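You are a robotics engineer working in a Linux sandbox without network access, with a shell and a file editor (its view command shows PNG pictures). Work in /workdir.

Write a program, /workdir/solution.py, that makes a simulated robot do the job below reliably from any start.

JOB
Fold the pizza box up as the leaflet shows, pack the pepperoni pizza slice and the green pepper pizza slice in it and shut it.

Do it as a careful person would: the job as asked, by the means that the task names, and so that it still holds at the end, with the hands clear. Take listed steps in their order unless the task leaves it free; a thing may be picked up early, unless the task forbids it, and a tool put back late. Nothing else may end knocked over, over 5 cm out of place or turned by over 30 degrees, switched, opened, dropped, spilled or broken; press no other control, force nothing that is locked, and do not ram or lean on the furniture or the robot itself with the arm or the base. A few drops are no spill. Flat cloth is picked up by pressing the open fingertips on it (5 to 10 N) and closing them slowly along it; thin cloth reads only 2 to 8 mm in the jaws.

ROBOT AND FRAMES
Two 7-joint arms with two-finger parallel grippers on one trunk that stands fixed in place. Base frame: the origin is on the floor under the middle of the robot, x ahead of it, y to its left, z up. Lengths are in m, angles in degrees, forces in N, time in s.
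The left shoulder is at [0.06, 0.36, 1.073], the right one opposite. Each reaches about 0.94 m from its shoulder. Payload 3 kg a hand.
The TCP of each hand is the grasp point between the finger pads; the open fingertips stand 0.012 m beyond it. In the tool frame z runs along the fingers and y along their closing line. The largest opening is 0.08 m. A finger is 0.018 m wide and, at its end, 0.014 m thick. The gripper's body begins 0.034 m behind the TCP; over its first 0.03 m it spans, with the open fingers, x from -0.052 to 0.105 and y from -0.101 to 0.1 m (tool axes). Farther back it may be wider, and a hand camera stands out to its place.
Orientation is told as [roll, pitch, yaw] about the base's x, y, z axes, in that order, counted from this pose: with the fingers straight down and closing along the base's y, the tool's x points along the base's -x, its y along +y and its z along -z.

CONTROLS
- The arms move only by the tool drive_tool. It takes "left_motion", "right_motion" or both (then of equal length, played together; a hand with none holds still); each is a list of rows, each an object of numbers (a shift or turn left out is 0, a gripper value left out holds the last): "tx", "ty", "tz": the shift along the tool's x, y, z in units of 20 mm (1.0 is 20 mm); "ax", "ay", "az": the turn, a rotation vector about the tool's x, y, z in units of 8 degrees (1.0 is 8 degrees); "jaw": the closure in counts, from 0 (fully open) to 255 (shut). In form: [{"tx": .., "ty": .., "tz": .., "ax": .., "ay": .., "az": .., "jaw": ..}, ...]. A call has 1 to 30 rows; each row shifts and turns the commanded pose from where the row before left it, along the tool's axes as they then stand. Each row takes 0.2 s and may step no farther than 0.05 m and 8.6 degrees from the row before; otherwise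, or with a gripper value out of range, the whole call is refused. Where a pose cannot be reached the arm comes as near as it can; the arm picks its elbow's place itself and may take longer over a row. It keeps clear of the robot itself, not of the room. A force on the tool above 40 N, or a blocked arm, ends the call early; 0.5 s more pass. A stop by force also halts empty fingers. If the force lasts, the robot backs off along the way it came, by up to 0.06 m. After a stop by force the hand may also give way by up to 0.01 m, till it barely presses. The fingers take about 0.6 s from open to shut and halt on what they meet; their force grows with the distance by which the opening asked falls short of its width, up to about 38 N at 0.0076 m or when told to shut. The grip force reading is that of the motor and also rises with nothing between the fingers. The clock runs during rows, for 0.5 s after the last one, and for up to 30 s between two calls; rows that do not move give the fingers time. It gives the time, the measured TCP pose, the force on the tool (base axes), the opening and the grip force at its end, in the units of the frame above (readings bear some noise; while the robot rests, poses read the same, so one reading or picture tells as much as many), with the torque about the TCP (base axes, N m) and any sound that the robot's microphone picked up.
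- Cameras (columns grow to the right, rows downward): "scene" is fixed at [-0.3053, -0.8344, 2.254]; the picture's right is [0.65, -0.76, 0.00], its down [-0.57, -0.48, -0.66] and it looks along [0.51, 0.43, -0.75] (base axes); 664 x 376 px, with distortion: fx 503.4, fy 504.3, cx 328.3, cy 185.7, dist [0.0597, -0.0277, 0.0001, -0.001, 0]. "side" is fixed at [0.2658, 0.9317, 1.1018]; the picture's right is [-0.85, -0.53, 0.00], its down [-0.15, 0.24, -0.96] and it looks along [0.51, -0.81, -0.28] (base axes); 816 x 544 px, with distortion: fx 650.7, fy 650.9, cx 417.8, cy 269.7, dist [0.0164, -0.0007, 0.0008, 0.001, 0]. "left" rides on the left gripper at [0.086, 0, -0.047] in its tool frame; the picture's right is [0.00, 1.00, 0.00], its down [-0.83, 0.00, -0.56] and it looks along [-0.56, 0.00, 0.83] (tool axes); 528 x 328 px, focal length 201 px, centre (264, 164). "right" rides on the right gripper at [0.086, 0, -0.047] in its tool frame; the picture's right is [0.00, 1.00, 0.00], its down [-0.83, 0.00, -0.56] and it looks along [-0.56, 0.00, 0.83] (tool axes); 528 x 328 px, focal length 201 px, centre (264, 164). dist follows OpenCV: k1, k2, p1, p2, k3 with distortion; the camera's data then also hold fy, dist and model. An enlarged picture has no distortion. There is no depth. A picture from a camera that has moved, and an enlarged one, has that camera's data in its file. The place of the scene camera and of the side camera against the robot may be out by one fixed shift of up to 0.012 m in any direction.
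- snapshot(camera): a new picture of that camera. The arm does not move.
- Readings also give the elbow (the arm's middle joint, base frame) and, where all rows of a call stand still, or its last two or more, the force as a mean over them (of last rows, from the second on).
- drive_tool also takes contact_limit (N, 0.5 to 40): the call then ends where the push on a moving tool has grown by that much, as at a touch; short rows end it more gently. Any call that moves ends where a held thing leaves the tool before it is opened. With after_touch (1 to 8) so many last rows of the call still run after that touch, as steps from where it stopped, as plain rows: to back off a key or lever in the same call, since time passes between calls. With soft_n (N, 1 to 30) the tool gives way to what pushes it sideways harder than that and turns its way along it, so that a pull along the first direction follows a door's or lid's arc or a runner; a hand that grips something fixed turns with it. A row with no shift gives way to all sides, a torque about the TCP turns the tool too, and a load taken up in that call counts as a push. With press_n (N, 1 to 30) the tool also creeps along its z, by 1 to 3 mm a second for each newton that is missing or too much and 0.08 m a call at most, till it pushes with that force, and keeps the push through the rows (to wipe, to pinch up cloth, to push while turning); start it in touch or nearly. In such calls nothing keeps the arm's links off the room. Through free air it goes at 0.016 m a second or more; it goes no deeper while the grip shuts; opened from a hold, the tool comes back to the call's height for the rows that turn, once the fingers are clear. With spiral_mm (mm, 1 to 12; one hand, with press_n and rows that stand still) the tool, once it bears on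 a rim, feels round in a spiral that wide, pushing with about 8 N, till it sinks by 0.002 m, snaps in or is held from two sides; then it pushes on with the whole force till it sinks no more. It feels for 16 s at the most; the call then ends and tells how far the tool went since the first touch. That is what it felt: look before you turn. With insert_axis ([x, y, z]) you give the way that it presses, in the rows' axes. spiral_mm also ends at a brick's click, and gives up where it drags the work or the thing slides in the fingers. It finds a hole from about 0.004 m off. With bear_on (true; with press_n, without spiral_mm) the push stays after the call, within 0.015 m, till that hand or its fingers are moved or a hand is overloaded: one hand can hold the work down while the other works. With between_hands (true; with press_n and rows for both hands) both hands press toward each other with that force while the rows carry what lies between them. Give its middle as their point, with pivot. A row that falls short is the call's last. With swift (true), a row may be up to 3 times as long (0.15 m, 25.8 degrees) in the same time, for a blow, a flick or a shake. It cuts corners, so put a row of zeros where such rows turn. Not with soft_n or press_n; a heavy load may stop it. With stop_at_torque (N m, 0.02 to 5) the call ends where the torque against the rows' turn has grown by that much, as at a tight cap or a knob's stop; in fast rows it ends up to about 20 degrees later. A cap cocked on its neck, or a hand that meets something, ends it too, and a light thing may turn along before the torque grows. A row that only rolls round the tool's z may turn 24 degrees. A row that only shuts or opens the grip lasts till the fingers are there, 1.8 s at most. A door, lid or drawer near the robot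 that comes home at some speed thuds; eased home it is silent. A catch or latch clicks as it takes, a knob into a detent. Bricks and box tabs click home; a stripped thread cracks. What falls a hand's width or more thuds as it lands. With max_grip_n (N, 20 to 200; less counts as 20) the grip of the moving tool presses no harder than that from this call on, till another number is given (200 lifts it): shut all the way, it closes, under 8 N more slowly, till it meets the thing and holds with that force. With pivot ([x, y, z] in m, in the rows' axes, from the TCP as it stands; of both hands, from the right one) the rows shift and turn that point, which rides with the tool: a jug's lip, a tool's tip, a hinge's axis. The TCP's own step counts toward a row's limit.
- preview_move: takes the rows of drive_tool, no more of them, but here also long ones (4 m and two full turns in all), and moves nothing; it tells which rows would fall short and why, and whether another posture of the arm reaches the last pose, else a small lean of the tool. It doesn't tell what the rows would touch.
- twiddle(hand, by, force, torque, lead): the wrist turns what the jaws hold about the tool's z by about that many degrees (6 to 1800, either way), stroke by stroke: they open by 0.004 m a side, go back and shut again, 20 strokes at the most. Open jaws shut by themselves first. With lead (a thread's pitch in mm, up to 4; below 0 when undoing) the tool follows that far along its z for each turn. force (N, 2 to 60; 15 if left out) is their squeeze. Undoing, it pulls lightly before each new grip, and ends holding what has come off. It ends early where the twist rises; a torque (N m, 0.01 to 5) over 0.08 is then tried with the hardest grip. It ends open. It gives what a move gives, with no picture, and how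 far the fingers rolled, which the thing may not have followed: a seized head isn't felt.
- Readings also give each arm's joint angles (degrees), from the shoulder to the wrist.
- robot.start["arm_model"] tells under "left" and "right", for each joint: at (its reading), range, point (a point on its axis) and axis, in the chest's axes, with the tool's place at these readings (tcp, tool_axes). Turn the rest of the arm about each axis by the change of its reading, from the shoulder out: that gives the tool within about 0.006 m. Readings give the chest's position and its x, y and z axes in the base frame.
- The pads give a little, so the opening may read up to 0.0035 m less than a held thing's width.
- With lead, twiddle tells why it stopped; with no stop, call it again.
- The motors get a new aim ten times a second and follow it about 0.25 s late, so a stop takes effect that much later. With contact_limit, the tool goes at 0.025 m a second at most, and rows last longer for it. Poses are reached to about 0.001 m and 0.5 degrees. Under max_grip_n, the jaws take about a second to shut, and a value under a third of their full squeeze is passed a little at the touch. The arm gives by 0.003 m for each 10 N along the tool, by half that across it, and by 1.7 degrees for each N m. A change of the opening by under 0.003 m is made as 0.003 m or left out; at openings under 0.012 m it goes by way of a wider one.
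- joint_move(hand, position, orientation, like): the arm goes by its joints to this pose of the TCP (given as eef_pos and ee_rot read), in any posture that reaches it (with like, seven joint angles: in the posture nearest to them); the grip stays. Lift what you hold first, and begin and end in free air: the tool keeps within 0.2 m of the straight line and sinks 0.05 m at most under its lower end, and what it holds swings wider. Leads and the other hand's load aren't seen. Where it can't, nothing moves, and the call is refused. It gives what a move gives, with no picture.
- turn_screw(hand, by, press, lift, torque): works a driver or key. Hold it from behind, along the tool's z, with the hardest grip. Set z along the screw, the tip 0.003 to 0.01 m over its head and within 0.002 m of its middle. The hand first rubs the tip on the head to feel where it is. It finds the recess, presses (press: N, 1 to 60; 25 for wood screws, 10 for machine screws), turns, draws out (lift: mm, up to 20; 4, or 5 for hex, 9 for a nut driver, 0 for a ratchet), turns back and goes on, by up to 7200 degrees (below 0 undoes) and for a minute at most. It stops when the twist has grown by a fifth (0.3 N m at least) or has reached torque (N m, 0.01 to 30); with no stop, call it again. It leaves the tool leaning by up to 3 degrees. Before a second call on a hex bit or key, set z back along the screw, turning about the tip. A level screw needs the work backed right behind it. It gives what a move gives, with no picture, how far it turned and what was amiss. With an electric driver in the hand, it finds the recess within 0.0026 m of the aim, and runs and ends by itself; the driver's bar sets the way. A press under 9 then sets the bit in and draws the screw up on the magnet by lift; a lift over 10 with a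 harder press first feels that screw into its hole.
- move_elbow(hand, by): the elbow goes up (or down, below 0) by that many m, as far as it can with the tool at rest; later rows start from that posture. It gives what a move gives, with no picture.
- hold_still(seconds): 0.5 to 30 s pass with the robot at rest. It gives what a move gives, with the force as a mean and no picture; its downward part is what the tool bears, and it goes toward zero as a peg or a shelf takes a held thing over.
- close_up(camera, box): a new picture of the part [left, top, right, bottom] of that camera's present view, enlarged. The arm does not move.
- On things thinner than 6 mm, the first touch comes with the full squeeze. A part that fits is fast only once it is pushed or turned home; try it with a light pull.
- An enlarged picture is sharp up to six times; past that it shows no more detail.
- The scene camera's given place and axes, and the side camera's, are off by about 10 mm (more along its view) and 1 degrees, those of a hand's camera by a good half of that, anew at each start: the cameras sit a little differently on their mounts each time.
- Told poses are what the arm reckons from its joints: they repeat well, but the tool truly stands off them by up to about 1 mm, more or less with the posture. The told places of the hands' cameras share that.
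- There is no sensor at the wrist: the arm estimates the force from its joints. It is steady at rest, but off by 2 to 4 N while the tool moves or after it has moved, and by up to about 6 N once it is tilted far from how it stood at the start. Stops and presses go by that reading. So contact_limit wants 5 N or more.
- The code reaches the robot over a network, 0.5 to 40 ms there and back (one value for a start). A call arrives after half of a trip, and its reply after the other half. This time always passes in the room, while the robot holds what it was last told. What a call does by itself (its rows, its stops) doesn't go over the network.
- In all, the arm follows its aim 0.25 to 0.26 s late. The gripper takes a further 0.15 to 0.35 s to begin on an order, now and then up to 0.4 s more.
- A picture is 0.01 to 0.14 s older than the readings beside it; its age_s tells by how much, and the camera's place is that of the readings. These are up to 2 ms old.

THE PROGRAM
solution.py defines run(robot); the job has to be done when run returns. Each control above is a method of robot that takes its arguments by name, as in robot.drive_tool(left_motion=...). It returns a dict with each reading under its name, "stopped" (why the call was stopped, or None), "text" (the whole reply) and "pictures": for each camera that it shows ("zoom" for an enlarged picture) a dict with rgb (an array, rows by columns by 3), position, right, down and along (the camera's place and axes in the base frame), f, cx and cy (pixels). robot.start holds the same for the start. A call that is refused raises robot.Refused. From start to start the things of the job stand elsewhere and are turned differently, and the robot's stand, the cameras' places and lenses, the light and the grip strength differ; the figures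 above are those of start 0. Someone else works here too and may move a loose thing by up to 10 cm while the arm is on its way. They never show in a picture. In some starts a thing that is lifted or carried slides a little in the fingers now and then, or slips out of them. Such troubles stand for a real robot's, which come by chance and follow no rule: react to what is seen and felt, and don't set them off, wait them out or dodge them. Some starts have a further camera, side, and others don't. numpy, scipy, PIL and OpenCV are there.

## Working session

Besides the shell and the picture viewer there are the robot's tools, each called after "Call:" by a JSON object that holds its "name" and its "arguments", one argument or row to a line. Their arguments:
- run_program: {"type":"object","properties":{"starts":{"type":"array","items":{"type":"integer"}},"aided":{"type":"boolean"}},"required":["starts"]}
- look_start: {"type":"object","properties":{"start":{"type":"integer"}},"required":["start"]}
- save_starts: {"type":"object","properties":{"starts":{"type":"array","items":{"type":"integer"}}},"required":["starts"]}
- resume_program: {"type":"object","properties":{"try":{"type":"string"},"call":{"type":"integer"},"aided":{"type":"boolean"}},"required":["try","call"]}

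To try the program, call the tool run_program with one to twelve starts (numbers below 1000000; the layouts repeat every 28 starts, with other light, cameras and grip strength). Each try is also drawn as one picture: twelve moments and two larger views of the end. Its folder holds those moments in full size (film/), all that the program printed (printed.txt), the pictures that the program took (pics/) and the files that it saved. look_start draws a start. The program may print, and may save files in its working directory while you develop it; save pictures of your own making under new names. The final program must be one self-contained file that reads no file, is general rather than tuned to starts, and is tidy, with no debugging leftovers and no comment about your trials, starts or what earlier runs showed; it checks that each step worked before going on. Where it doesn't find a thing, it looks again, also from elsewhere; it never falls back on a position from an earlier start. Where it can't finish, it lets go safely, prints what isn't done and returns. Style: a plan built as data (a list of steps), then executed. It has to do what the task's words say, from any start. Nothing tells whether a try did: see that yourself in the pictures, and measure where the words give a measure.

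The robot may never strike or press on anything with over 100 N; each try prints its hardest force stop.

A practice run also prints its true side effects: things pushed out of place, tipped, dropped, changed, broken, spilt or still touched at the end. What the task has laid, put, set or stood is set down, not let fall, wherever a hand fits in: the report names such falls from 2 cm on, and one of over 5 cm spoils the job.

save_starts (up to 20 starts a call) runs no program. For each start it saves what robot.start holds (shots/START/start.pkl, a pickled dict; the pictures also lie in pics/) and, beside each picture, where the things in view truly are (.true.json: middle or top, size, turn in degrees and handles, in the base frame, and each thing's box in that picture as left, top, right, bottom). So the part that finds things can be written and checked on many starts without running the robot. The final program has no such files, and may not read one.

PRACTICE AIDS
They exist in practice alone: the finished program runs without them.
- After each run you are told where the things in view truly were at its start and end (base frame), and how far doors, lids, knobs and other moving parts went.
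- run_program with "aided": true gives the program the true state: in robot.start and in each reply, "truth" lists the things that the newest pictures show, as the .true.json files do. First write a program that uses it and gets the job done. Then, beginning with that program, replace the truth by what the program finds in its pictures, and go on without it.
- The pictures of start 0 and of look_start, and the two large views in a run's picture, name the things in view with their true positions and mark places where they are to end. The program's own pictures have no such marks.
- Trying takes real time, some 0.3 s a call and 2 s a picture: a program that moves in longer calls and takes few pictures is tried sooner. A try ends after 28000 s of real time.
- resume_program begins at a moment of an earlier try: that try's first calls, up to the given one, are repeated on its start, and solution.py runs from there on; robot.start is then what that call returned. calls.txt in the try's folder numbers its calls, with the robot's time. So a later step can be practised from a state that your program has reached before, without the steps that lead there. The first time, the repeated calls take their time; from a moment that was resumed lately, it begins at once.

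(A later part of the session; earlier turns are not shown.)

```bash
cd /workdir; d=$(ls -d runs/* | tail -1); grep -v "^FALLEN\|^SLICE.* 0\.[0-3][0-9] \|^The .* slipped" $d/log.txt | sed "s/'name.*'centre'/c/; s/'size.*'yaw/yaw/; s/ r \[.*\] w / w /; s/\(\.[0-9]\)[0-9]\{6,\}/\1/" | cut -c1-140
```

```text
STATE 420 pack one slice
SLICE pepperoni [ 701.  -190.6  766. ] -93.0 0.85 err [-1.4 -0.1  5.   0. ]
SLICE pepperoni [ 700.9 -191.6  766. ] -93.0 0.82 err [-0.4 -0.1  5.   0. ]
  437 clasp 0.7 2.0 w 53.7 2 
  438 over 1.4 w 53.7 1 
HELD True 0.61 {c: [0.573, -0.081, 0.823], yaw': -4.0, 'tilt': 0, 'foot_top_z': [0.814, 0.833], 'n': 439}
DROP (-175, 45, 0) False 0.22 {c: [0.572, -0.081, 0.749], yaw': -4.0, 'tilt': 0, 'foot_top_z': [0.74, 0.758], 'n': 444}
STATE 444 pack one slice
SLICE pepperoni [570. -78. 754.] -3.0 0.64 err [-2.2  2.8  5.   1. ]
SLICE pepperoni [571.3 -79.7 754. ] -2.9 0.85 err [-0.8  1.2  5.   1. ]
SLICE pepperoni [570.3 -78.7 754. ] -2.9 0.81 err [-1.9  2.2  5.   1. ]
  465 clasp 0.7 0.0 w 54.6 0 
  470 clasp 0.7 0.1 w 54.3 0 
  475 clasp 0.7 0.1 w 54.6 0 
  480 clasp 0.7 0.0 w 54.3 0 
  485 clasp 1.0 0.9 w 51.3 1 
  486 over 0.6 w 51.3 1 
HELD True 0.60 {c: [0.575, -0.048, 0.824], yaw': -4.0, 'tilt': 1, 'foot_top_z': [0.814, 0.834], 'n': 487}
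DROP (-140, 45, 0) False 0.27 {c: [0.576, -0.055, 0.775], yaw': -3.0, 'tilt': 24, 'foot_top_z': [0.74, 0.809], 'n': 492}
STATE 492 pack one slice
SLICE pepperoni [574.2 -56.1 777.8] -2.9 0.89 err [-1.8 -1.2  2.8  0. ]
SLICE pepperoni [574.1 -56.2 778.5] -3.1 0.89 err [-1.8 -1.3  3.5 -0.2]
  507 clasp 0.7 0.4 w 53.2 0 
  509 over 2.7 w 53.9 3 
HELD True 0.51 {c: [0.583, 0.064, 0.825], yaw': -4.0, 'tilt': 7, 'foot_top_z': [0.808, 0.842], 'n': 510}
DROP (-30, 45, 0) False 0.17 {c: [0.583, 0.067, 0.775], yaw': -4.0, 'tilt': 21, 'foot_top_z': [0.743, 0.807], 'n': 515}
STATE 515 pack one slice
SLICE pepperoni [581.   69.5 781.5] -3.8 0.83 err [-2.1  2.3  6.5  0.2]
SLICE pepperoni [581.5  69.2 780.3] -3.8 0.84 err [-1.6  2.1  5.3  0.2]
SLICE pepperoni [581.8  69.3 781.7] -3.5 0.82 err [-1.3  2.2  6.7  0.5]
  536 clasp 0.7 0.2 w 53.0 0 
  538 over 1.5 w 53.7 2 
HELD True 0.62 {c: [0.585, 0.097, 0.821], yaw': -3.0, 'tilt': 2, 'foot_top_z': [0.81, 0.832], 'n': 539}
  541 down w 53.2 1 
LOOK 545 r [627.  93.  86.] moved 2.9 err [1.  2.2 0.2] [166   0] bwall=34 flap=66 Lwing=58 Rwing=58 | bwall=35 Lwing=58 lid=-2 Rwing=58
SLICE pepperoni [583.   99.3 757. ] -3.0 0.85 err [-2.1  2.2  5.   0. ]
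PLACED [3.2 1.1 0.  0.9]
STATE 546 pack the other slice
SLICE green pepper [ 859.6 -206.7  766. ] -97.5 0.69 err [-1.3 -0.5  5.   0.5]
FETCH {'yaw': np.float64(-90.0), 'along': np.float64(-25.0), 'lean': np.float64(10.0), 'tilt': 0, 'name': None, 'rest': None} 41.1 [ 806.3 -
SLICE green pepper [ 857.2 -206.4  766. ] -97.5 0.65 err [-1.2 -3.   5.   0.5]
  561 clasp 0.7 0.4 w 53.2 0 
  563 down w 53.2 1 
SLICE green pepper [ 810.4 -207.2  766. ] -97.5 0.69 err [-1.7 -0.8  5.  -0.5]
SLICE green pepper [ 811.4 -207.3  766. ] -97.5 0.65 err [-1.7  0.2  5.  -0.5]
  580 clasp 0.7 0.6 w 53.2 1 
  581 over 2.4 w 53.9 2 
HELD True 0.51 {c: [0.65, -0.012, 0.824], yaw': -4.0, 'tilt': 0, 'foot_top_z': [0.815, 0.833], 'n': 582}
DROP (-100, -31, 0) False 0.09 {c: [0.649, -0.04, 0.78], yaw': -4.0, 'tilt': 29, 'foot_top_z': [0.74, 0.819], 'n': 587}
STATE 587 pack the other slice
SLICE green pepper [647.  -40.6 783.5] -5.5 0.73 err [-2.  -0.7  3.5 -1.6]
SLICE green pepper [647.5 -41.3 782.6] -3.4 0.74 err [-1.4 -1.4  2.6  0.5]
SLICE green pepper [647.2 -39.8 782.3] -4.4 0.71 err [-1.8  0.   2.3 -0.5]
  610 clasp 0.7 0.9 w 53.0 1 
  611 over 1.7 w 53.9 2 
HELD True 0.26 {c: [0.654, 0.03, 0.826], yaw': -4.0, 'tilt': 11, 'foot_top_z': [0.804, 0.848], 'n': 612}
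DROP (-60, -31, 0) False 0.12 {c: [0.654, 0.037, 0.781], yaw': -4.0, 'tilt': 27, 'foot_top_z': [0.743, 0.819], 'n': 617}
STATE 617 pack the other slice
SLICE green pepper [652.1  40.  783.6] -4.4 0.72 err [-2.1  2.8  2.6 -0.4]
SLICE green pepper [652.6  39.8 783.5] -3.9 0.70 err [-1.6  2.7  2.5  0. ]
Could not pack the other slice: a pose was out of reach.
STATE 637 pack the other slice
LOOK 639 l [629.  91.  86.] moved 3.4 err [-0.8 -0.6  0.3] [123   8] bwall=35 flap=66 Lwing=58 Rwing=58 | bwall=35 Lwing=58 lid=-2 flap=66 R
STATE 639 pack the other slice
SLICE green pepper [652.9  40.1 783.5] -4.0 0.71 err [-1.3  3.   2.5 -0. ]
Could not pack the other slice: a pose was out of reach.
STATE 649 pack the other slice
LOOK 651 l [629.  91.  86.] moved 0.2 err [-0.6 -0.7  0.3] [123   8] bwall=34 flap=66 Lwing=58 Rwing=58 | bwall=35 Lwing=58 lid=-2 flap=66 R
STATE 651 pack the other slice
SLICE green pepper [652.4  40.  783.5] -4.0 0.70 err [-1.8  2.9  2.5 -0. ]
Could not pack the other slice: a pose was out of reach.
STATE 661 pack the other slice
LOOK 663 l [629.  91.  86.] moved 0.3 err [-0.8 -0.4  0.3] [132   8] bwall=35 flap=66 Lwing=58 Rwing=58 | bwall=35 Lwing=58 lid=-2 flap=66 R
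Not done: pack the other slice; swing the lid over with its wings inside; shut the lid with its flap inside.
TIMES 376 104 {'drive_tool': 152, 'ndrive_tool': 135, 'joint_move': 68, 'njoint_move': 38, 'snapshot': 28, 'nsnapshot': 44, 'hold_still': 26
```

```bash
cd /workdir && ls && ls src dev && wc -l src/* && cat src/h_pack.py
```

```text
__pycache__
dev
pics
runs
shots
solution.py
src
start0
dev:
a.png
an11.py
an12.py
armmodel.txt
b.png
e1.py
e10.py
e11.py
e12.py
e13.py
e14.py
e15.py
e16.py
e17.py
e18.py
e19.py
e2.py
e20.py
e21.py
e22.py
e23.py
e24.py
e25.py
e3.py
e30.py
e31.py
e32.py
e33.py
e34.py
e35.py
e36.py
e37.py
e38.py
e39.py
e4.py
e40.py
e41.py
e42.py
e43.py
e44.py
e45.py
e46.py
e47.py
e5.py
e6.py
e7.py
e8.py
e9.py
final.py
final_v1.txt
fitc.py
full.py
full2.py
head.txt
hooks.py
last.sh
lay.py
layouts.py
lib0.py
lib1.py
lint.py
mk.sh
offl.py
ops.py
ops2.py
p1.py
p2.py
p3.py
p4.py
p5.py
q1.py
q10.py
q2.py
q20.py
q3.py
q4.py
q5.py
q6.py
q7.py
q8.py
rect.py
shots.py
sub.py
sum.sh
summ.py
t2.py
t3.py
t_ik.py
tile.py
v1.py
v10.py
v2.py
v3.py
v4.py
v5.py
v6.py
v7.py
v8.py
v9.py
vs.py
w1.py
x80.py
x81.py
x82.py
x90.py
x91.py
x92.py
x93.py
x94.py
x95.py
x96.py
x97.py
x98.py
x99.py

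src:
a_base.py
b_box.py
c_see.py
d_cell.py
e_place.py
e_side.py
f_tray.py
g_lid.py
h_pack.py
i_plan.py
  328 src/a_base.py
   42 src/b_box.py
  276 src/c_see.py
  235 src/d_cell.py
  164 src/e_place.py
  148 src/e_side.py
  178 src/f_tray.py
  196 src/g_lid.py
  209 src/h_pack.py
  113 src/i_plan.py
 1889 total


PLACES = (45.0, -31.0)
OVER_WALL, SUNK, WIDTH = 76.0, 3.0, 54.0


class Clasp:
    """The right hand's light hold on a slice, by its long sides."""

    hand = "right"

    def __init__(self, yaw, along=0.0, lean=0.0, tilt=0.0):
        self.yaw, self.along, self.lean, self.tilt = yaw, along, lean, tilt
        self.name, self.rest = None, None

    def pose(self, where, up=0.0, gap=None):
        """The jaws across a slice, their lowest corner a little above what it lies on."""
        R = grip(self.yaw, (U, self.lean), (V, self.tilt))
        drop = (R @ (vec(0, 0, 12) - lowest(R, 66)))[2]
        return where.pose((0, self.along, drop + up + 2 - SLICE), R, gap=gap)

    def spare(self, cell, where):
        pose = self.pose(where)
        return cell.rig.arms[self.hand].spare(pose.p, pose.R[:, 2])

    def easy(self, cell, *places):
        """Whether the arm can come down on a slice and hold it like this at each of some places, with the wrist's roll clear of its stops."""
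        low, high = cell.rig.arms[self.hand].range[6] + (8, -8)
        angles, miss = cell.rig.postures(self.hand, [self.pose(places[0], 170), *map(self.pose, places)])
        return miss < 1 and all(low < q[6] < high for q in angles)

    def felt(self, cell, doubts=2):
        """Whether the jaws bear on something. The force is so light that a low reading is taken again."""
        if cell.rig.squeeze(self.hand) < 0.45 and doubts:
            cell.rig.wait(0.5)
            return self.felt(cell, doubts - 1)
        return cell.rig.squeeze(self.hand) >= 0.45

    def take(self, cell, name, then):
        """Comes down over a slice and takes hold of it."""
        rig, seen = cell.rig, cell.slices[name]
        cell.travel(self.hand, self.pose(seen, 70, 66), [self.pose(seen), self.pose(then)])
        where, score = spot_slice(cell, name, seen.origin, 20)
        if score < MATCH or np.linalg.norm((where.origin - seen.origin)[:2]) > 12 or abs(wrap(where.yaw - seen.yaw)) > 10:
            raise Trouble("the %s slice has been moved" % name)
        rig.move(self.hand, self.pose(where, 25), step=20)
        rig.move(self.hand, self.pose(where, 4), step=6)
        rig.move(self.hand, rig.settle(self.hand, self.pose(where, 3))(self.pose(where)), step=2)
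        cell.hold, self.name, self.rest = self, name, where
        self.close(cell)
        return where

    def close(self, cell):
        """Closes till the jaws just bear on the slice. Asked for a millimetre less, they would chatter on it and let it slide."""
        rig, aim = cell.rig, cell.rig.aim[self.hand]
        for less in (0.7, 0.7, 0.7, 0.7, 1.0, 1.0, 1.3, 2.0):
            rig.jaws(self.hand, WIDTH + 9, 3)
            rig.jaws(self.hand, WIDTH - less, 4)
            rig.wait(1.0)
            rig.aim[self.hand] = Pose(aim.p, aim.R)
            note(cell, self.hand, "clasp %.1f %.1f" % (less, rig.squeeze(self.hand)))
            if self.felt(cell):
                return
        raise Trouble("the jaws get no hold on the %s slice" % self.name)

    def draw(self, cell, goal):
        """Draws the slice along what it lies on."""
        cell.rig.move(self.hand, self.pose(self.rest, 2), self.pose(goal, 2), step=10)
        self.rest = goal

    def carry(self, cell, goal):
        """Takes the slice lengthwise over the box's side to above a goal, with room for it to slide down. Tells whether it is still held."""
        aim, outside = cell.rig.aim[self.hand], np.abs(cell.box.local(self.rest.origin)).max() > 150
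        off, up, over = aim.shifted(8 * Z), *(self.pose(each, TABLE + OVER_WALL + SLICE - each.origin[2]) for each in (self.rest, goal))
        beside = over.shifted(cell.box.way(outside * max(cell.box.local(up.p)[0], -170), 0, 0))
        cell.rig.play({self.hand: aim.towards(off, 4, 8) + off.towards(up, 18, 8) + up.towards(beside, 35, 8) + beside.towards(over, 35, 8)})
        note(cell, self.hand, "over %.1f" % cell.rig.squeeze(self.hand))
        self.rest, aloft = goal, vec(*goal.origin[:2], TABLE + OVER_WALL + SLICE - 2)
        return self.felt(cell) or find_slice(cell.view(cell.shoot(self.hand)), self.name, aloft, 10)[1] > 0.35

    def set_down(self, cell):
        """Lowers the slice to its goal, or takes it back if it is stuck on the way. Empty jaws stay higher, as it may lie under them."""
        rig, low, cell.hold = cell.rig, self.pose(self.rest, SUNK), None
        cell.slices[self.name] = self.rest
        aim = rig.aim[self.hand]
        height = aim.p[2] - low.p[2]
        if height > 20:
            rig.move(self.hand, aim.shifted(45 * Z), low.shifted((height + 45) * Z), low.shifted(15 * Z), step=25)
        if height > 0 and self.felt(cell) and np.linalg.norm((rig.aim[self.hand].p - low.p)[:2]) < 10:
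            rig.move(self.hand, low, step=5)

    def release(self, cell):
        self.set_down(cell)
        note(cell, self.hand, "down")
        cell.rig.jaws(self.hand, 60, 4)
        cell.rig.shift(self.hand, 65 * Z, step=20)


def square_clasp(where):
    """The clasp over a slice's middle that suits the wrist."""
    return Clasp(min((-90, 90), key=lambda yaw: abs(wrap(where.yaw + yaw - 40))))


def levelled(cell, where):
    """The axes of a slanting slice, turned toward level as far as the hand needs to reach it with its body over the box's walls."""
    normal = where.axes[:, 2]
    slant = np.cross(normal, Z) * np.degrees(np.arccos(normal[2])) / (np.hypot(*normal[:2]) + 1e-9)
    for share in np.linspace(0, 1, 11):
        frame = Frame(where.origin, turn(slant, share) @ where.axes)
        if square_clasp(frame).spare(cell, frame) > 10 and hull(square_clasp(frame).pose(frame))[2:, 2].min() > TABLE + 52:
            break
    return frame


def spot_slice(cell, name, around, radius):
    """A slice near a point in a new picture, and how well it matches. It counts as lying flat unless it matches clearly better higher up."""
    shot = cell.view(cell.shoot(Clasp.hand))
    found, score = best_of(find_slice(shot, name, vec(*around[:2], TABLE + level + SLICE), radius) for level in (BOARD, 0))
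    if np.abs(cell.box.local(found.origin)[:2]).max() < 90:
        found, score = find_slice(shot, name, vec(*found.origin[:2], TABLE + CARD + SLICE), 12)
    fallen, match = find_fallen(shot, name, around, radius)
    print("FALLEN", "%.2f %.2f" % (score, match), cell.box.local(fallen.origin), np.degrees(np.arcsin(fallen.axes[2, :2])))
    if match - 0.08 > max(score, MATCH) and fallen.origin[2] > found.origin[2] + 7:
        found, score = levelled(cell, fallen), match
    print("SLICE", name, found.origin, found.yaw, "%.2f" % score, slicerr(cell, name, found))
    return found, score


def sight_slice(cell, name):
    """Looks at a slice from nearby. If it is not there, looks round there, along the way to the box and in the box, from several sides."""
    hand, last = Clasp.hand, cell.slices[name].origin

    def look(spot, height, radius, swing=0):
        yaw = np.degrees(np.arctan2(*(spot - cell.rig.arms[hand].points[1])[1::-1]))
        cell.travel(hand, cell.within(hand, Pose((*spot[:2], TABLE + height), grip(yaw + swing), 80)))
        found, score = spot_slice(cell, name, spot, radius)
        return found if score > MATCH else None

    searches = [(last, 260, 200), ((last + cell.box.origin) / 2, 290, 400, 35), (cell.box.origin, 240, 200), (last, 300, 450, -35)]
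    found = look(last, 155, 60)
    while found is None and searches:
        rough = look(*searches.pop(0))
        found = rough and look(rough.origin, 155, 40)
    if found is None:
        raise Trouble("the %s slice is not to be seen" % name)
    cell.slices[name] = found
    return found


def fetch_slice(cell, name):
    """Takes a far slice by its near end with a leaning hand, and draws it along the board to where the hand can stand over it."""
    where, shoulder = cell.slices[name], cell.rig.arms[Clasp.hand].points[1]
    vacated = (cell.vacated or where).origin
    toward = (shoulder - where.origin) * (1, 1, 0)
    for share in np.linspace(0, 1, 11):
        goal = Frame(where.origin + share * (vacated - where.origin) * (1, 1, 0) + 22 * toward / np.linalg.norm(toward), where.yaw)
        if Clasp(90).spare(cell, goal) > 30:
            break
    near = np.sign(where.local(shoulder)[1])
    clasps = [Clasp(yaw * near, along * near, -lean * near, tilt)
              for yaw, most in ((90, 35), (-90, 20)) for lean in range(10, most + 1, 5) for along in (25, 45) for tilt in (-6, 0, 6)]
    clasps.sort(key=lambda each: lack(each.spare(cell, where), 25, 5) + abs(each.lean) / 20 + abs(each.tilt) / 3 + abs(each.along) / 50)
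    clasp = next((each for each in clasps if each.spare(cell, where) > 3 and each.easy(cell, where, goal)), clasps[0])
    print("FETCH", clasp.__dict__, clasp.spare(cell, where), goal.origin, Clasp(90).spare(cell, goal))
    clasp.take(cell, name, goal)
    clasp.draw(cell, goal)
    clasp.release(cell)


def slice_place(box, v, yaw=90):
    """Where a slice is to lie in the box, turned so that a clasp's jaws close along the box."""
    return Frame(box.point(0, v, CARD + SLICE + 0.7), box.yaw - yaw)


def pack_strokes(cell):
    return [(Clasp.hand, [Clasp(90).pose(slice_place(LOCAL, v))]) for v in PLACES[len(cell.packed):]]


def pack_slice(cell):
    """Lays the nearer of the slices that are left into the box, and sees that it lies there."""
    hand, v = Clasp.hand, PLACES[len(cell.packed)]
    name = cell.astray or max((each for each in SLICES if each not in cell.packed), key=lambda each: Clasp(90).spare(cell, cell.slices[each]))
    cell.aside(other(hand))
    for _ in range(3):
        where = sight_slice(cell, name)
        if Clasp(90).spare(cell, where) > 5:
            break
        fetch_slice(cell, name)
    clasp = square_clasp(where)
    goal = slice_place(cell.box, v, clasp.yaw)
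    where = clasp.take(cell, name, goal)
    cell.astray, cell.vacated = name, cell.vacated or where
    if not clasp.carry(cell, goal):
        print("The %s slice slipped from the jaws." % name)
        cell.hold = None
        return
    cell.rig.move(hand, clasp.pose(goal, 18), step=16)
    clasp.release(cell)
    cell.rig.move(hand, clasp.pose(slice_place(cell.box, 10, clasp.yaw), 135, 80), step=20)
    cell.look(hand)
    found, score = spot_slice(cell, name, cell.box.origin, 70)
    cell.slices[name] = found if score > MATCH else where
    off = np.abs([*cell.box.local(found.origin) - (0, v, CARD + SLICE), wrap(2 * (found.yaw - goal.yaw)) / 2])
    print("PLACED", off)
    if score < MATCH or (off > (24, 18, 8, 14)).any():
        raise Trouble("the %s slice does not lie in its place in the box" % name)
    cell.packed, cell.astray = cell.packed + [name], None
    if len(cell.packed) == len(SLICES):
        cell.room.low = BOARD
```

```bash
cd /workdir && cat src/d_cell.py && cat src/i_plan.py && cat dev/x99.py
```

```text
LOCAL = Frame((0, 0, 0), 0.0)
SLICES = ("green pepper", "pepperoni")
LID = ("back wall", "lid")
MATCH = 0.45
PARK = {"left": Pose((400, 500, 1100), DOWN, 80), "right": Pose((400, -500, 1100), DOWN, 80)}
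SURVEY = {"left": Pose((520, 280, 1130), grip(0, (V, 18)), 80), "right": Pose((520, -220, 1130), grip(0, (V, 18)), 80)}

# Corners of the gripper's body, its camera and the wrist, in tool axes.
HULL = np.array([(x, y, z) for xs, ys, zs in (((-31, 31), (-103, 0, 103), (-34, -108)), ((108,), (-17, 17), (-48, -81)), ((-53,), (0,), (-43,)),
                                              ((-55, 55), (0,), (-200, -270)), ((0,), (-55, 55), (-200, -270)))
                 for x in xs for y in ys for z in zs], float)


def hull(pose):
    half = (80 if pose.gap is None else pose.gap) / 2 + 14
    return pose.p + np.vstack([(0, -half, 12), (0, half, 12), HULL]) @ pose.R.T


def hand_parts(pose, gap):
    """The corners of a gripper's body and of each of its fingers."""
    finger = np.array([(x, gap / 2 + y, z) for x in (-11, 11) for y, z in ((-2, 14), (18, 14), (-2, -25), (45, -25))])
    return [pose.p + part @ pose.R.T for part in (HULL, finger, finger * (1, -1, 1))]


def outline(box, folds, spacing=40.0):
    """Points along the edges of all panels."""
    return np.vstack([place(frame, np.vstack([[(*p, 0) for p in PANELS[name][3]], *rim(PANELS[name][3], spacing)[0]]))
                      for name, frame in panels(box, folds).items()])


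class Cell:
    """The robot with what it knows of the table: where the box lies, how far it is folded, and where there is room."""

    def __init__(self, robot):
        self.rig = Rig(robot)
        self.mounts = {hand: np.zeros(6) for hand in HANDS}
        self.calibrated = set()
        self.box, self.folds, self.room, self.hold = None, {}, None, None
        # Where each slice was last seen, those in the box, the one that is on its way there, and the place that the first one left free.
        self.slices, self.packed, self.astray, self.vacated = {}, [], None, None

    def shoot(self, hand):
        picture = self.rig.call("snapshot", camera=hand)["pictures"][hand]
        shot = Shot(hand, picture, self.rig.pose(hand).p)
        if self.room:
            shot.bare = np.uint8(self.room.bare(self.view(shot)))
        for each in HANDS:
            for part in hand_parts(self.rig.pose(each), self.rig.gap(each)):
                if ((part - shot.origin) @ shot.axes[:, 2]).min() > 10:
                    cv2.fillConvexPoly(shot.bare, cv2.convexHull(np.int32(self.view(shot).project(part))), 0)
        return shot

    def view(self, shot):
        return shot.corrected(self.mounts[shot.hand])

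    def top(self, shape={}):
        """The height of the box's highest edge."""
        return TABLE + 30 if self.box is None else max(outline(self.box, {**self.folds, **shape})[:, 2].max(), TABLE + 30)

    def aloft(self, hand, pose, level):
        """A pose above a given one, over a level and far enough from the shoulder and from tall things for the hand to turn."""
        pose = pose.shifted(Z * max(0, level - hull(pose)[:, 2].min()))
        pose = pose.shifted(U * max(0, CRAMPED + 50 - self.rig.arms[hand].span(pose.p, pose.R[:, 2])))
        return pose.shifted(-U * np.clip(125 - self.room.clearance(pose.p), 0, 90)) if self.room else pose

    def travel(self, hand, pose, then=(), swivel=15.0):
        """Goes over everything on the table to a pose, in a posture that can go on to further poses."""
        rig, level = self.rig, self.top() + 25
        for extra in (0, 40, 90, 150):
            start, end = (self.aloft(hand, each, level + extra) for each in (rig.aim[hand], pose))
            first = rig.arms[hand].posture(start, near=np.array(rig.read[hand + "_joint angles"], float))[0]
            angles, miss = rig.postures(hand, [end, pose, *then], swivel)
            way = [hull(Pose(*rig.arms[hand].forward(first + (angles[0] - first) * k)[2:])) for k in np.linspace(0, 1, 12)]
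            if np.min(way, axis=(0, 1))[2] > level - 12:
                break
        if miss > 3:
            raise Trouble("a pose was out of reach")
        if np.linalg.norm(start.p - rig.aim[hand].p) > 1:
            rig.move(hand, rig.aim[hand].shifted(Z * (start.p - rig.aim[hand].p)), start)
        try:
            rig.swing(hand, end, angles[0])
        except rig.robot.Refused:
            rig.move(hand, end)
        if np.linalg.norm(end.p - pose.p) > 1 or pose.gap is not None and abs(pose.gap - rig.gap(hand)) > 3:
            rig.move(hand, pose.shifted(Z * (end.p - pose.p)), pose, step=25)

    def park(self, hand):
        if np.linalg.norm(self.rig.pose(hand).p - PARK[hand].p) > 30:
            self.travel(hand, PARK[hand])

    def aside(self, hand):
        """Makes sure that a hand is out of the other's way."""
        if np.linalg.norm((self.rig.pose(hand).p - self.box.origin)[:2]) < 330:
            self.park(hand)

    def overviews(self):
        """Pictures of the whole table by both hands, from one pair of places after another."""
        for shift in ((0, 0, 0), (60, -110, 0), (-40, 130, 30)):
            for hand in HANDS[::1 if shift[1] > 0 else -1]:
                self.travel(hand, SURVEY[hand].shifted(vec(*shift)))
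            yield [self.view(self.shoot(hand)) for hand in HANDS]

    def survey(self):
        """Finds the box, the slices and the free room, from as many places as it takes."""
        shots = []
        for pair in self.overviews():
            shots += pair
            self.box = self.find_box(pair)
            for name in SLICES:
                found, score = best_of(find_slice(shot, name, vec(720, -100, TABLE + BOARD + SLICE), 420) for shot in pair)
                if score > MATCH:
                    self.slices[name] = found
            if len(shots) > 2 and self.box is not None and len(self.slices) == len(SLICES):
                self.room = Room(shots, self.box, self.slices.values())
                return
        raise Trouble("the box or a slice is not to be seen")

    def relocate(self, shapes):
        """Measures the box anew, and searches the table for it if it is not where it was."""
        overviews = self.overviews()
        while True:
            try:
                return self.inspect("left", None, shapes)
            except Trouble:
                pair = next(overviews, None)
                if pair is None:
                    raise
                self.box = self.find_box(pair) or self.box

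    def find_box(self, shots):
        """The box wherever it lies, or None."""
        best = (40, None)
        for half in (0, 180):
            guess = search_box(shots, self.folds, np.arange(450, 950, 16), np.arange(-400, 650, 16), half + np.arange(-90, 90, 6))
            for shot in shots:
                box, _, _, fits = fit_box([shot], np.zeros(6), guess, self.folds, calibrate=True, reaches=(14, 6, 3))
                good, wrong = sum(fits.values())
                best = max(best, (good - 5 * wrong, box), key=lambda each: each[0])
        return best[1]

    def calibrate(self, hand):
        """Finds how a hand's camera sits on its mount, from pictures of the box taken while the hand turns on the spot."""
        if self.calibrated:
            self.overlook(other(hand), 1)
        self.park(other(hand))
        spot = vec(*self.box.point(0, 30, 0)[:2], self.top() + 170)
        shoulder = self.rig.arms[hand].points[1] * (1, 1, 0) + spot * Z
        while self.rig.arms[hand].spare(spot, -Z) < 40 or self.room.clearance(spot) < 125:
            spot += 0.02 * (shoulder - spot)
        yaws = (-190, -80, 30) if hand == "left" else (170, 60, -50)
        poses = [Pose(spot, grip(yaw), 80) for yaw in yaws]
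        self.travel(hand, poses[0], poses[1:])
        shots = [self.shoot(hand)]
        for pose in poses[1:]:
            self.rig.move(hand, pose, angle=20)
            shots.append(self.shoot(hand))
        for y in (-170, 170):
            pose = Pose(vec(min(spot[0], 540), spot[1] + y, spot[2] + 30), grip(0), 80)
            if self.rig.arms[hand].spare(pose.p, -Z) > 20:
                self.rig.move(hand, pose)
                shots.append(self.shoot(hand))
        loose = slack(self.folds)
        for guess, unsure in ((lambda: self.box, (2, 0.2) if self.calibrated else (60, 20)), (lambda: self.find_box(shots) or self.box, (60, 20))):
            box, folds, mount, fits = fit_box(shots, np.zeros(6), guess(), self.folds, loose, True, (16, 8, 4, 2), unsure)
            if trusty(fits, 200):
                self.box, self.folds, self.mounts[hand] = box, folds, mount
                self.calibrated.add(hand)
                return
        raise Trouble("the %s camera does not make out the box" % hand)

    def look(self, hand, loose=None, shapes=()):
        """Measures the box and its loose folds with a hand's camera. Of other shapes that it may have, one is taken if it fits clearly better."""
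        shot, known, near = self.shoot(hand), self.box, np.arange(-120, 121, 8.0)

        def fit(shape, far, reaches=(12, 6, 3, 2)):
            folds, guess = {**self.folds, **shape}, known
            if far:
                guess = search_box([self.view(shot)], folds, known.origin[0] + near, known.origin[1] + near, known.yaw + np.arange(-40, 41, 4))
            free = {**slack(folds), **(loose or {}), **dict.fromkeys(shape, 12.0)}
            box, folds, _, fits = fit_box([shot], self.mounts[hand], guess, folds, free, False, reaches, (60, 20) if far else (4, 1.5))
            doubt = 8 + sum((folds[name] - angle) ** 2 for name, angle in shape.items()) / 50 if shape else 0
            return sum(fits.values()) @ (1, -2) - doubt, box, folds, fits

        for far in (False, True):
            tries = [fit({}, far, (4, 3, 2))] + [fit(shape, far) for shape in ({}, *shapes)]
            _, box, folds, self.fits = max(tries, key=lambda each: each[0])
            if len(tries) > 2: print("MERIT", np.array([each[0] for each in tries]).round())
            if trusty(self.fits, 30) or far and self.astray and trusty(self.fits, 60, 0.4):  # A fallen slice spoils part of the outline.
                self.box, self.folds = box, folds
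                return
        raise Trouble("the box is not where it was")

    def overlook(self, hand, e, loose=None, shapes=()):
        """Looks down on the box from over its front (e = -1) or back (e = 1) end, where its place shows best."""
        self.travel(hand, self.box.pose((0, 60 * e, 150), grip(-90 * e), gap=80))
        self.look(hand, loose, shapes)

    def inspect(self, hand, loose=None, shapes=()):
        """Looks at the box from above its side, where the lid's angle shows best."""
        s = 1 if hand == "left" else -1
        self.aside(other(hand))
        eye = self.box.pose((s * 110, 40, max(240, *(self.top(shape) - TABLE + 30 for shape in ({}, *shapes)))), grip(90 + 90 * s), gap=80)
        self.travel(hand, self.within(hand, eye))
        self.look(hand, loose, shapes)

    def within(self, hand, pose):
        """A pose as near to a given one as the hand's reach and the tall things let it be."""
        arm = self.rig.arms[hand]
        for _ in range(40):
            if arm.spare(pose.p, pose.R[:, 2]) > 30 and self.room.clearance(hull(pose)).min() > 15:
                break
            pose = pose.shifted(0.012 * (arm.points[1] - pose.p) * (1, 1, 0))
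        return pose

    def angle(self, *names):
        return sum(self.folds.get(name, 0.0) for name in names)


def slack(folds):
    """The folds that shift a little by themselves: a raised lid, and raised sides and their open ears till the front wall holds them."""
    angle = Counter(folds)
    sides = [name for name in PANELS if name.endswith("side") and angle[name] > 10 and angle["front wall"] < 78]
    ears = [name for name in PANELS if PANELS[name][0] in sides and angle[PANELS[name][0]] > 60 and angle[name] < 10]
    return {**dict.fromkeys(sides + [name for name in LID if angle["back wall"] > 10], 2.0), **dict.fromkeys(ears, 4.0)}


def other(hand):
    return HANDS[1 - HANDS.index(hand)]


def trusty(fits, least, share=0.15):
    good, wrong = sum(fits.values())
    return good >= least and wrong <= share * good


# A step: what it does, the test of its being done, the hands' strokes on the box and a place of the box that suits them,
# and the shapes in which a failed attempt may leave the box.
Step = namedtuple("Step", "words action done strokes handy shapes", defaults=(None, None, ()))
GOES = 8
ACROSS, ASLANT, FACING = (630, 100, 2), (620, 150, 20), (640, 100, 85)


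def sides_up(count):
    return lambda cell: sum(cell.angle(SIDES[s] + " side") >= UPRIGHT for s in SIDES) >= count or "right" in cell.calibrated


def folded(least, *names):
    return lambda cell: cell.angle(*names) >= least


def lid_raised(cell):
    return cell.angle(*LID) >= 24 or cell.angle("left wing") >= 35


def lid_shut(cell):
    return cell.angle(*LID) >= SHUT and cell.angle("flap") >= 70


def ears_step(words, e):
    return Step(words, partial(fold_ears, e=e), lambda cell: min(map(cell.angle, ears(e))) > 60, partial(ear_strokes, e=e), ACROSS, ear_shapes(e))


def rim_step(name, pinch, handy):
    return Step("bend the lid's " + name, partial(bend_rim, name=name, pinch=pinch), folded(35, name),
                partial(rim_strokes, name=name, pinch=pinch), handy, [{name: angle} for angle in (0, 30, 60)])


SIDE_SHAPES = [{SIDES[s] + " side": angle} for s in SIDES for angle in (15, 40, 80)]
PLAN = [
    Step("find the box and the slices", lambda cell: cell.survey(), lambda cell: cell.room is not None),
    Step("gauge the left camera", lambda cell: cell.calibrate("left"), lambda cell: "left" in cell.calibrated),
    Step("fold up one side", fold_side, sides_up(1), shapes=SIDE_SHAPES),
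    Step("fold up the other side", fold_side, sides_up(2), side_strokes, ACROSS, SIDE_SHAPES),
    Step("gauge the right camera", lambda cell: cell.calibrate("right"), lambda cell: "right" in cell.calibrated),
    ears_step("fold in the back ears", 1),
    ears_step("fold in the front ears", -1),
    Step("roll the front wall over the ears and lock it", roll_front, folded(78, "front wall"), front_strokes, ACROSS, FRONT_SHAPES),
    Step("raise the back wall and the lid", raise_lid, lid_raised, lid_strokes, ACROSS, [swung(angle) for angle in (0, 20, 40)]),
    rim_step("flap", NEAR_PINCH, ASLANT),
    rim_step("right wing", NEAR_PINCH, FACING),
    rim_step("left wing", FAR_PINCH, FACING),
    Step("pack one slice", pack_slice, lambda cell: len(cell.packed) > 0, pack_strokes, FACING),
    Step("pack the other slice", pack_slice, lambda cell: len(cell.packed) > 1, pack_strokes, FACING),
    Step("swing the lid over with its wings inside", tuck_wings, folded(135, *LID), tuck_strokes, FACING, LID_SHAPES),
    Step("shut the lid with its flap inside", shut_lid, lid_shut, shapes=LID_SHAPES),
]


def retreat(cell):
    """Backs both hands away from the work; one that holds something goes last, and sets it down first."""
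    rig = cell.rig

    def set_down(hand):
        if cell.hold and cell.hold.hand == hand:
            cell.hold.set_down(cell)

    def let_go(hand):
        if rig.aim[hand].p[2] < TABLE + 280:
            now, gap = rig.pose(hand), rig.gap(hand)
            rig.move(hand, now.back(2), step=3)
            rig.play({hand: [now.back(2 + k, min(gap + 25, 80) if gap > 0.8 else 0) for k in range(1, 6)]})
            rig.move(hand, now.back(50), step=10)

    def rise(hand):
        rig.shift(hand, Z * max(0, TABLE + 300 - rig.aim[hand].p[2]), step=25)

    for hand in sorted(HANDS, key=lambda each: cell.hold is not None and cell.hold.hand == each):
        for action in (set_down, let_go, rise, cell.park):
            try:
                rig.patience = PATIENCE
                action(hand)
            except (Trouble, rig.robot.Refused) as trouble:
                print("While backing off: %s." % trouble)


def execute(cell, plan):
    """Does the first step that is not done, till none is left or one has taken too many goes. Gives the steps left."""
    goes, failed = Counter(), None
    while True:
        left = [step for step in plan if step is failed or not step.done(cell)]
        if not left or goes[left[0].words] >= GOES:
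            return left
        step, cell.rig.patience = left[0], PATIENCE
        goes[step.words] += 1
        begin(cell, step)
        try:
            if failed:
                cell.relocate(failed.shapes)
                failed = None
                continue
            if step.strokes and cell.angle(*LID) < 70:
                later = [each.strokes(cell) for each in left[1:] if each.handy == step.handy]
                arrange(cell, step.strokes(cell), later, step.handy, 7 + 2 * goes[step.words])
            if not step.done(cell):
                step.action(cell)
        except (Trouble, ValueError, cell.rig.robot.Refused) as trouble:
            print("Could not %s: %s." % (step.words, trouble))
            failed = failed or (step if cell.room else None)
            retreat(cell)


def run(robot):
    cell = Cell(robot)
    left = execute(cell, PLAN)
    retreat(cell)
    print("Not done: %s." % "; ".join(step.words for step in left) if left else "The box is folded, packed and shut.")
DROPS=[(-175,45,0),(-140,45,0),(-30,45,0),None,(-100,-31,0),(-60,-31,0),(0,-31,0),None]
_begin=begin
def begin(cell,step):
    global VERBOSE
    VERBOSE='pack' in step.words
    _begin(cell,step)
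    if 'swing' in step.words: raise Enough()
_carry=Clasp.carry
def carry(s,cell,goal):
    d=DROPS.pop(0) if DROPS else None
    if d: goal=Frame(cell.box.point(d[0],d[1],CARD+SLICE),goal.yaw+d[2])
    r=_carry(s,cell,goal); rig=cell.rig
    aloft=vec(*goal.origin[:2], TABLE + OVER_WALL + SLICE - 2)
    print('HELD',r,'%.2f'%find_slice(cell.view(cell.shoot('right')), s.name, aloft, 10)[1],rig.T[s.name+' pizza slice'])
    if d:
        rig.jaws('right',62,4); rig.jaws('right',53.3,4)
        print('DROP',d,s.felt(cell),'%.2f'%find_slice(cell.view(cell.shoot('right')), s.name, aloft, 10)[1],rig.T[s.name+' pizza slice'])
        return False
    return r
Clasp.carry=carry
```

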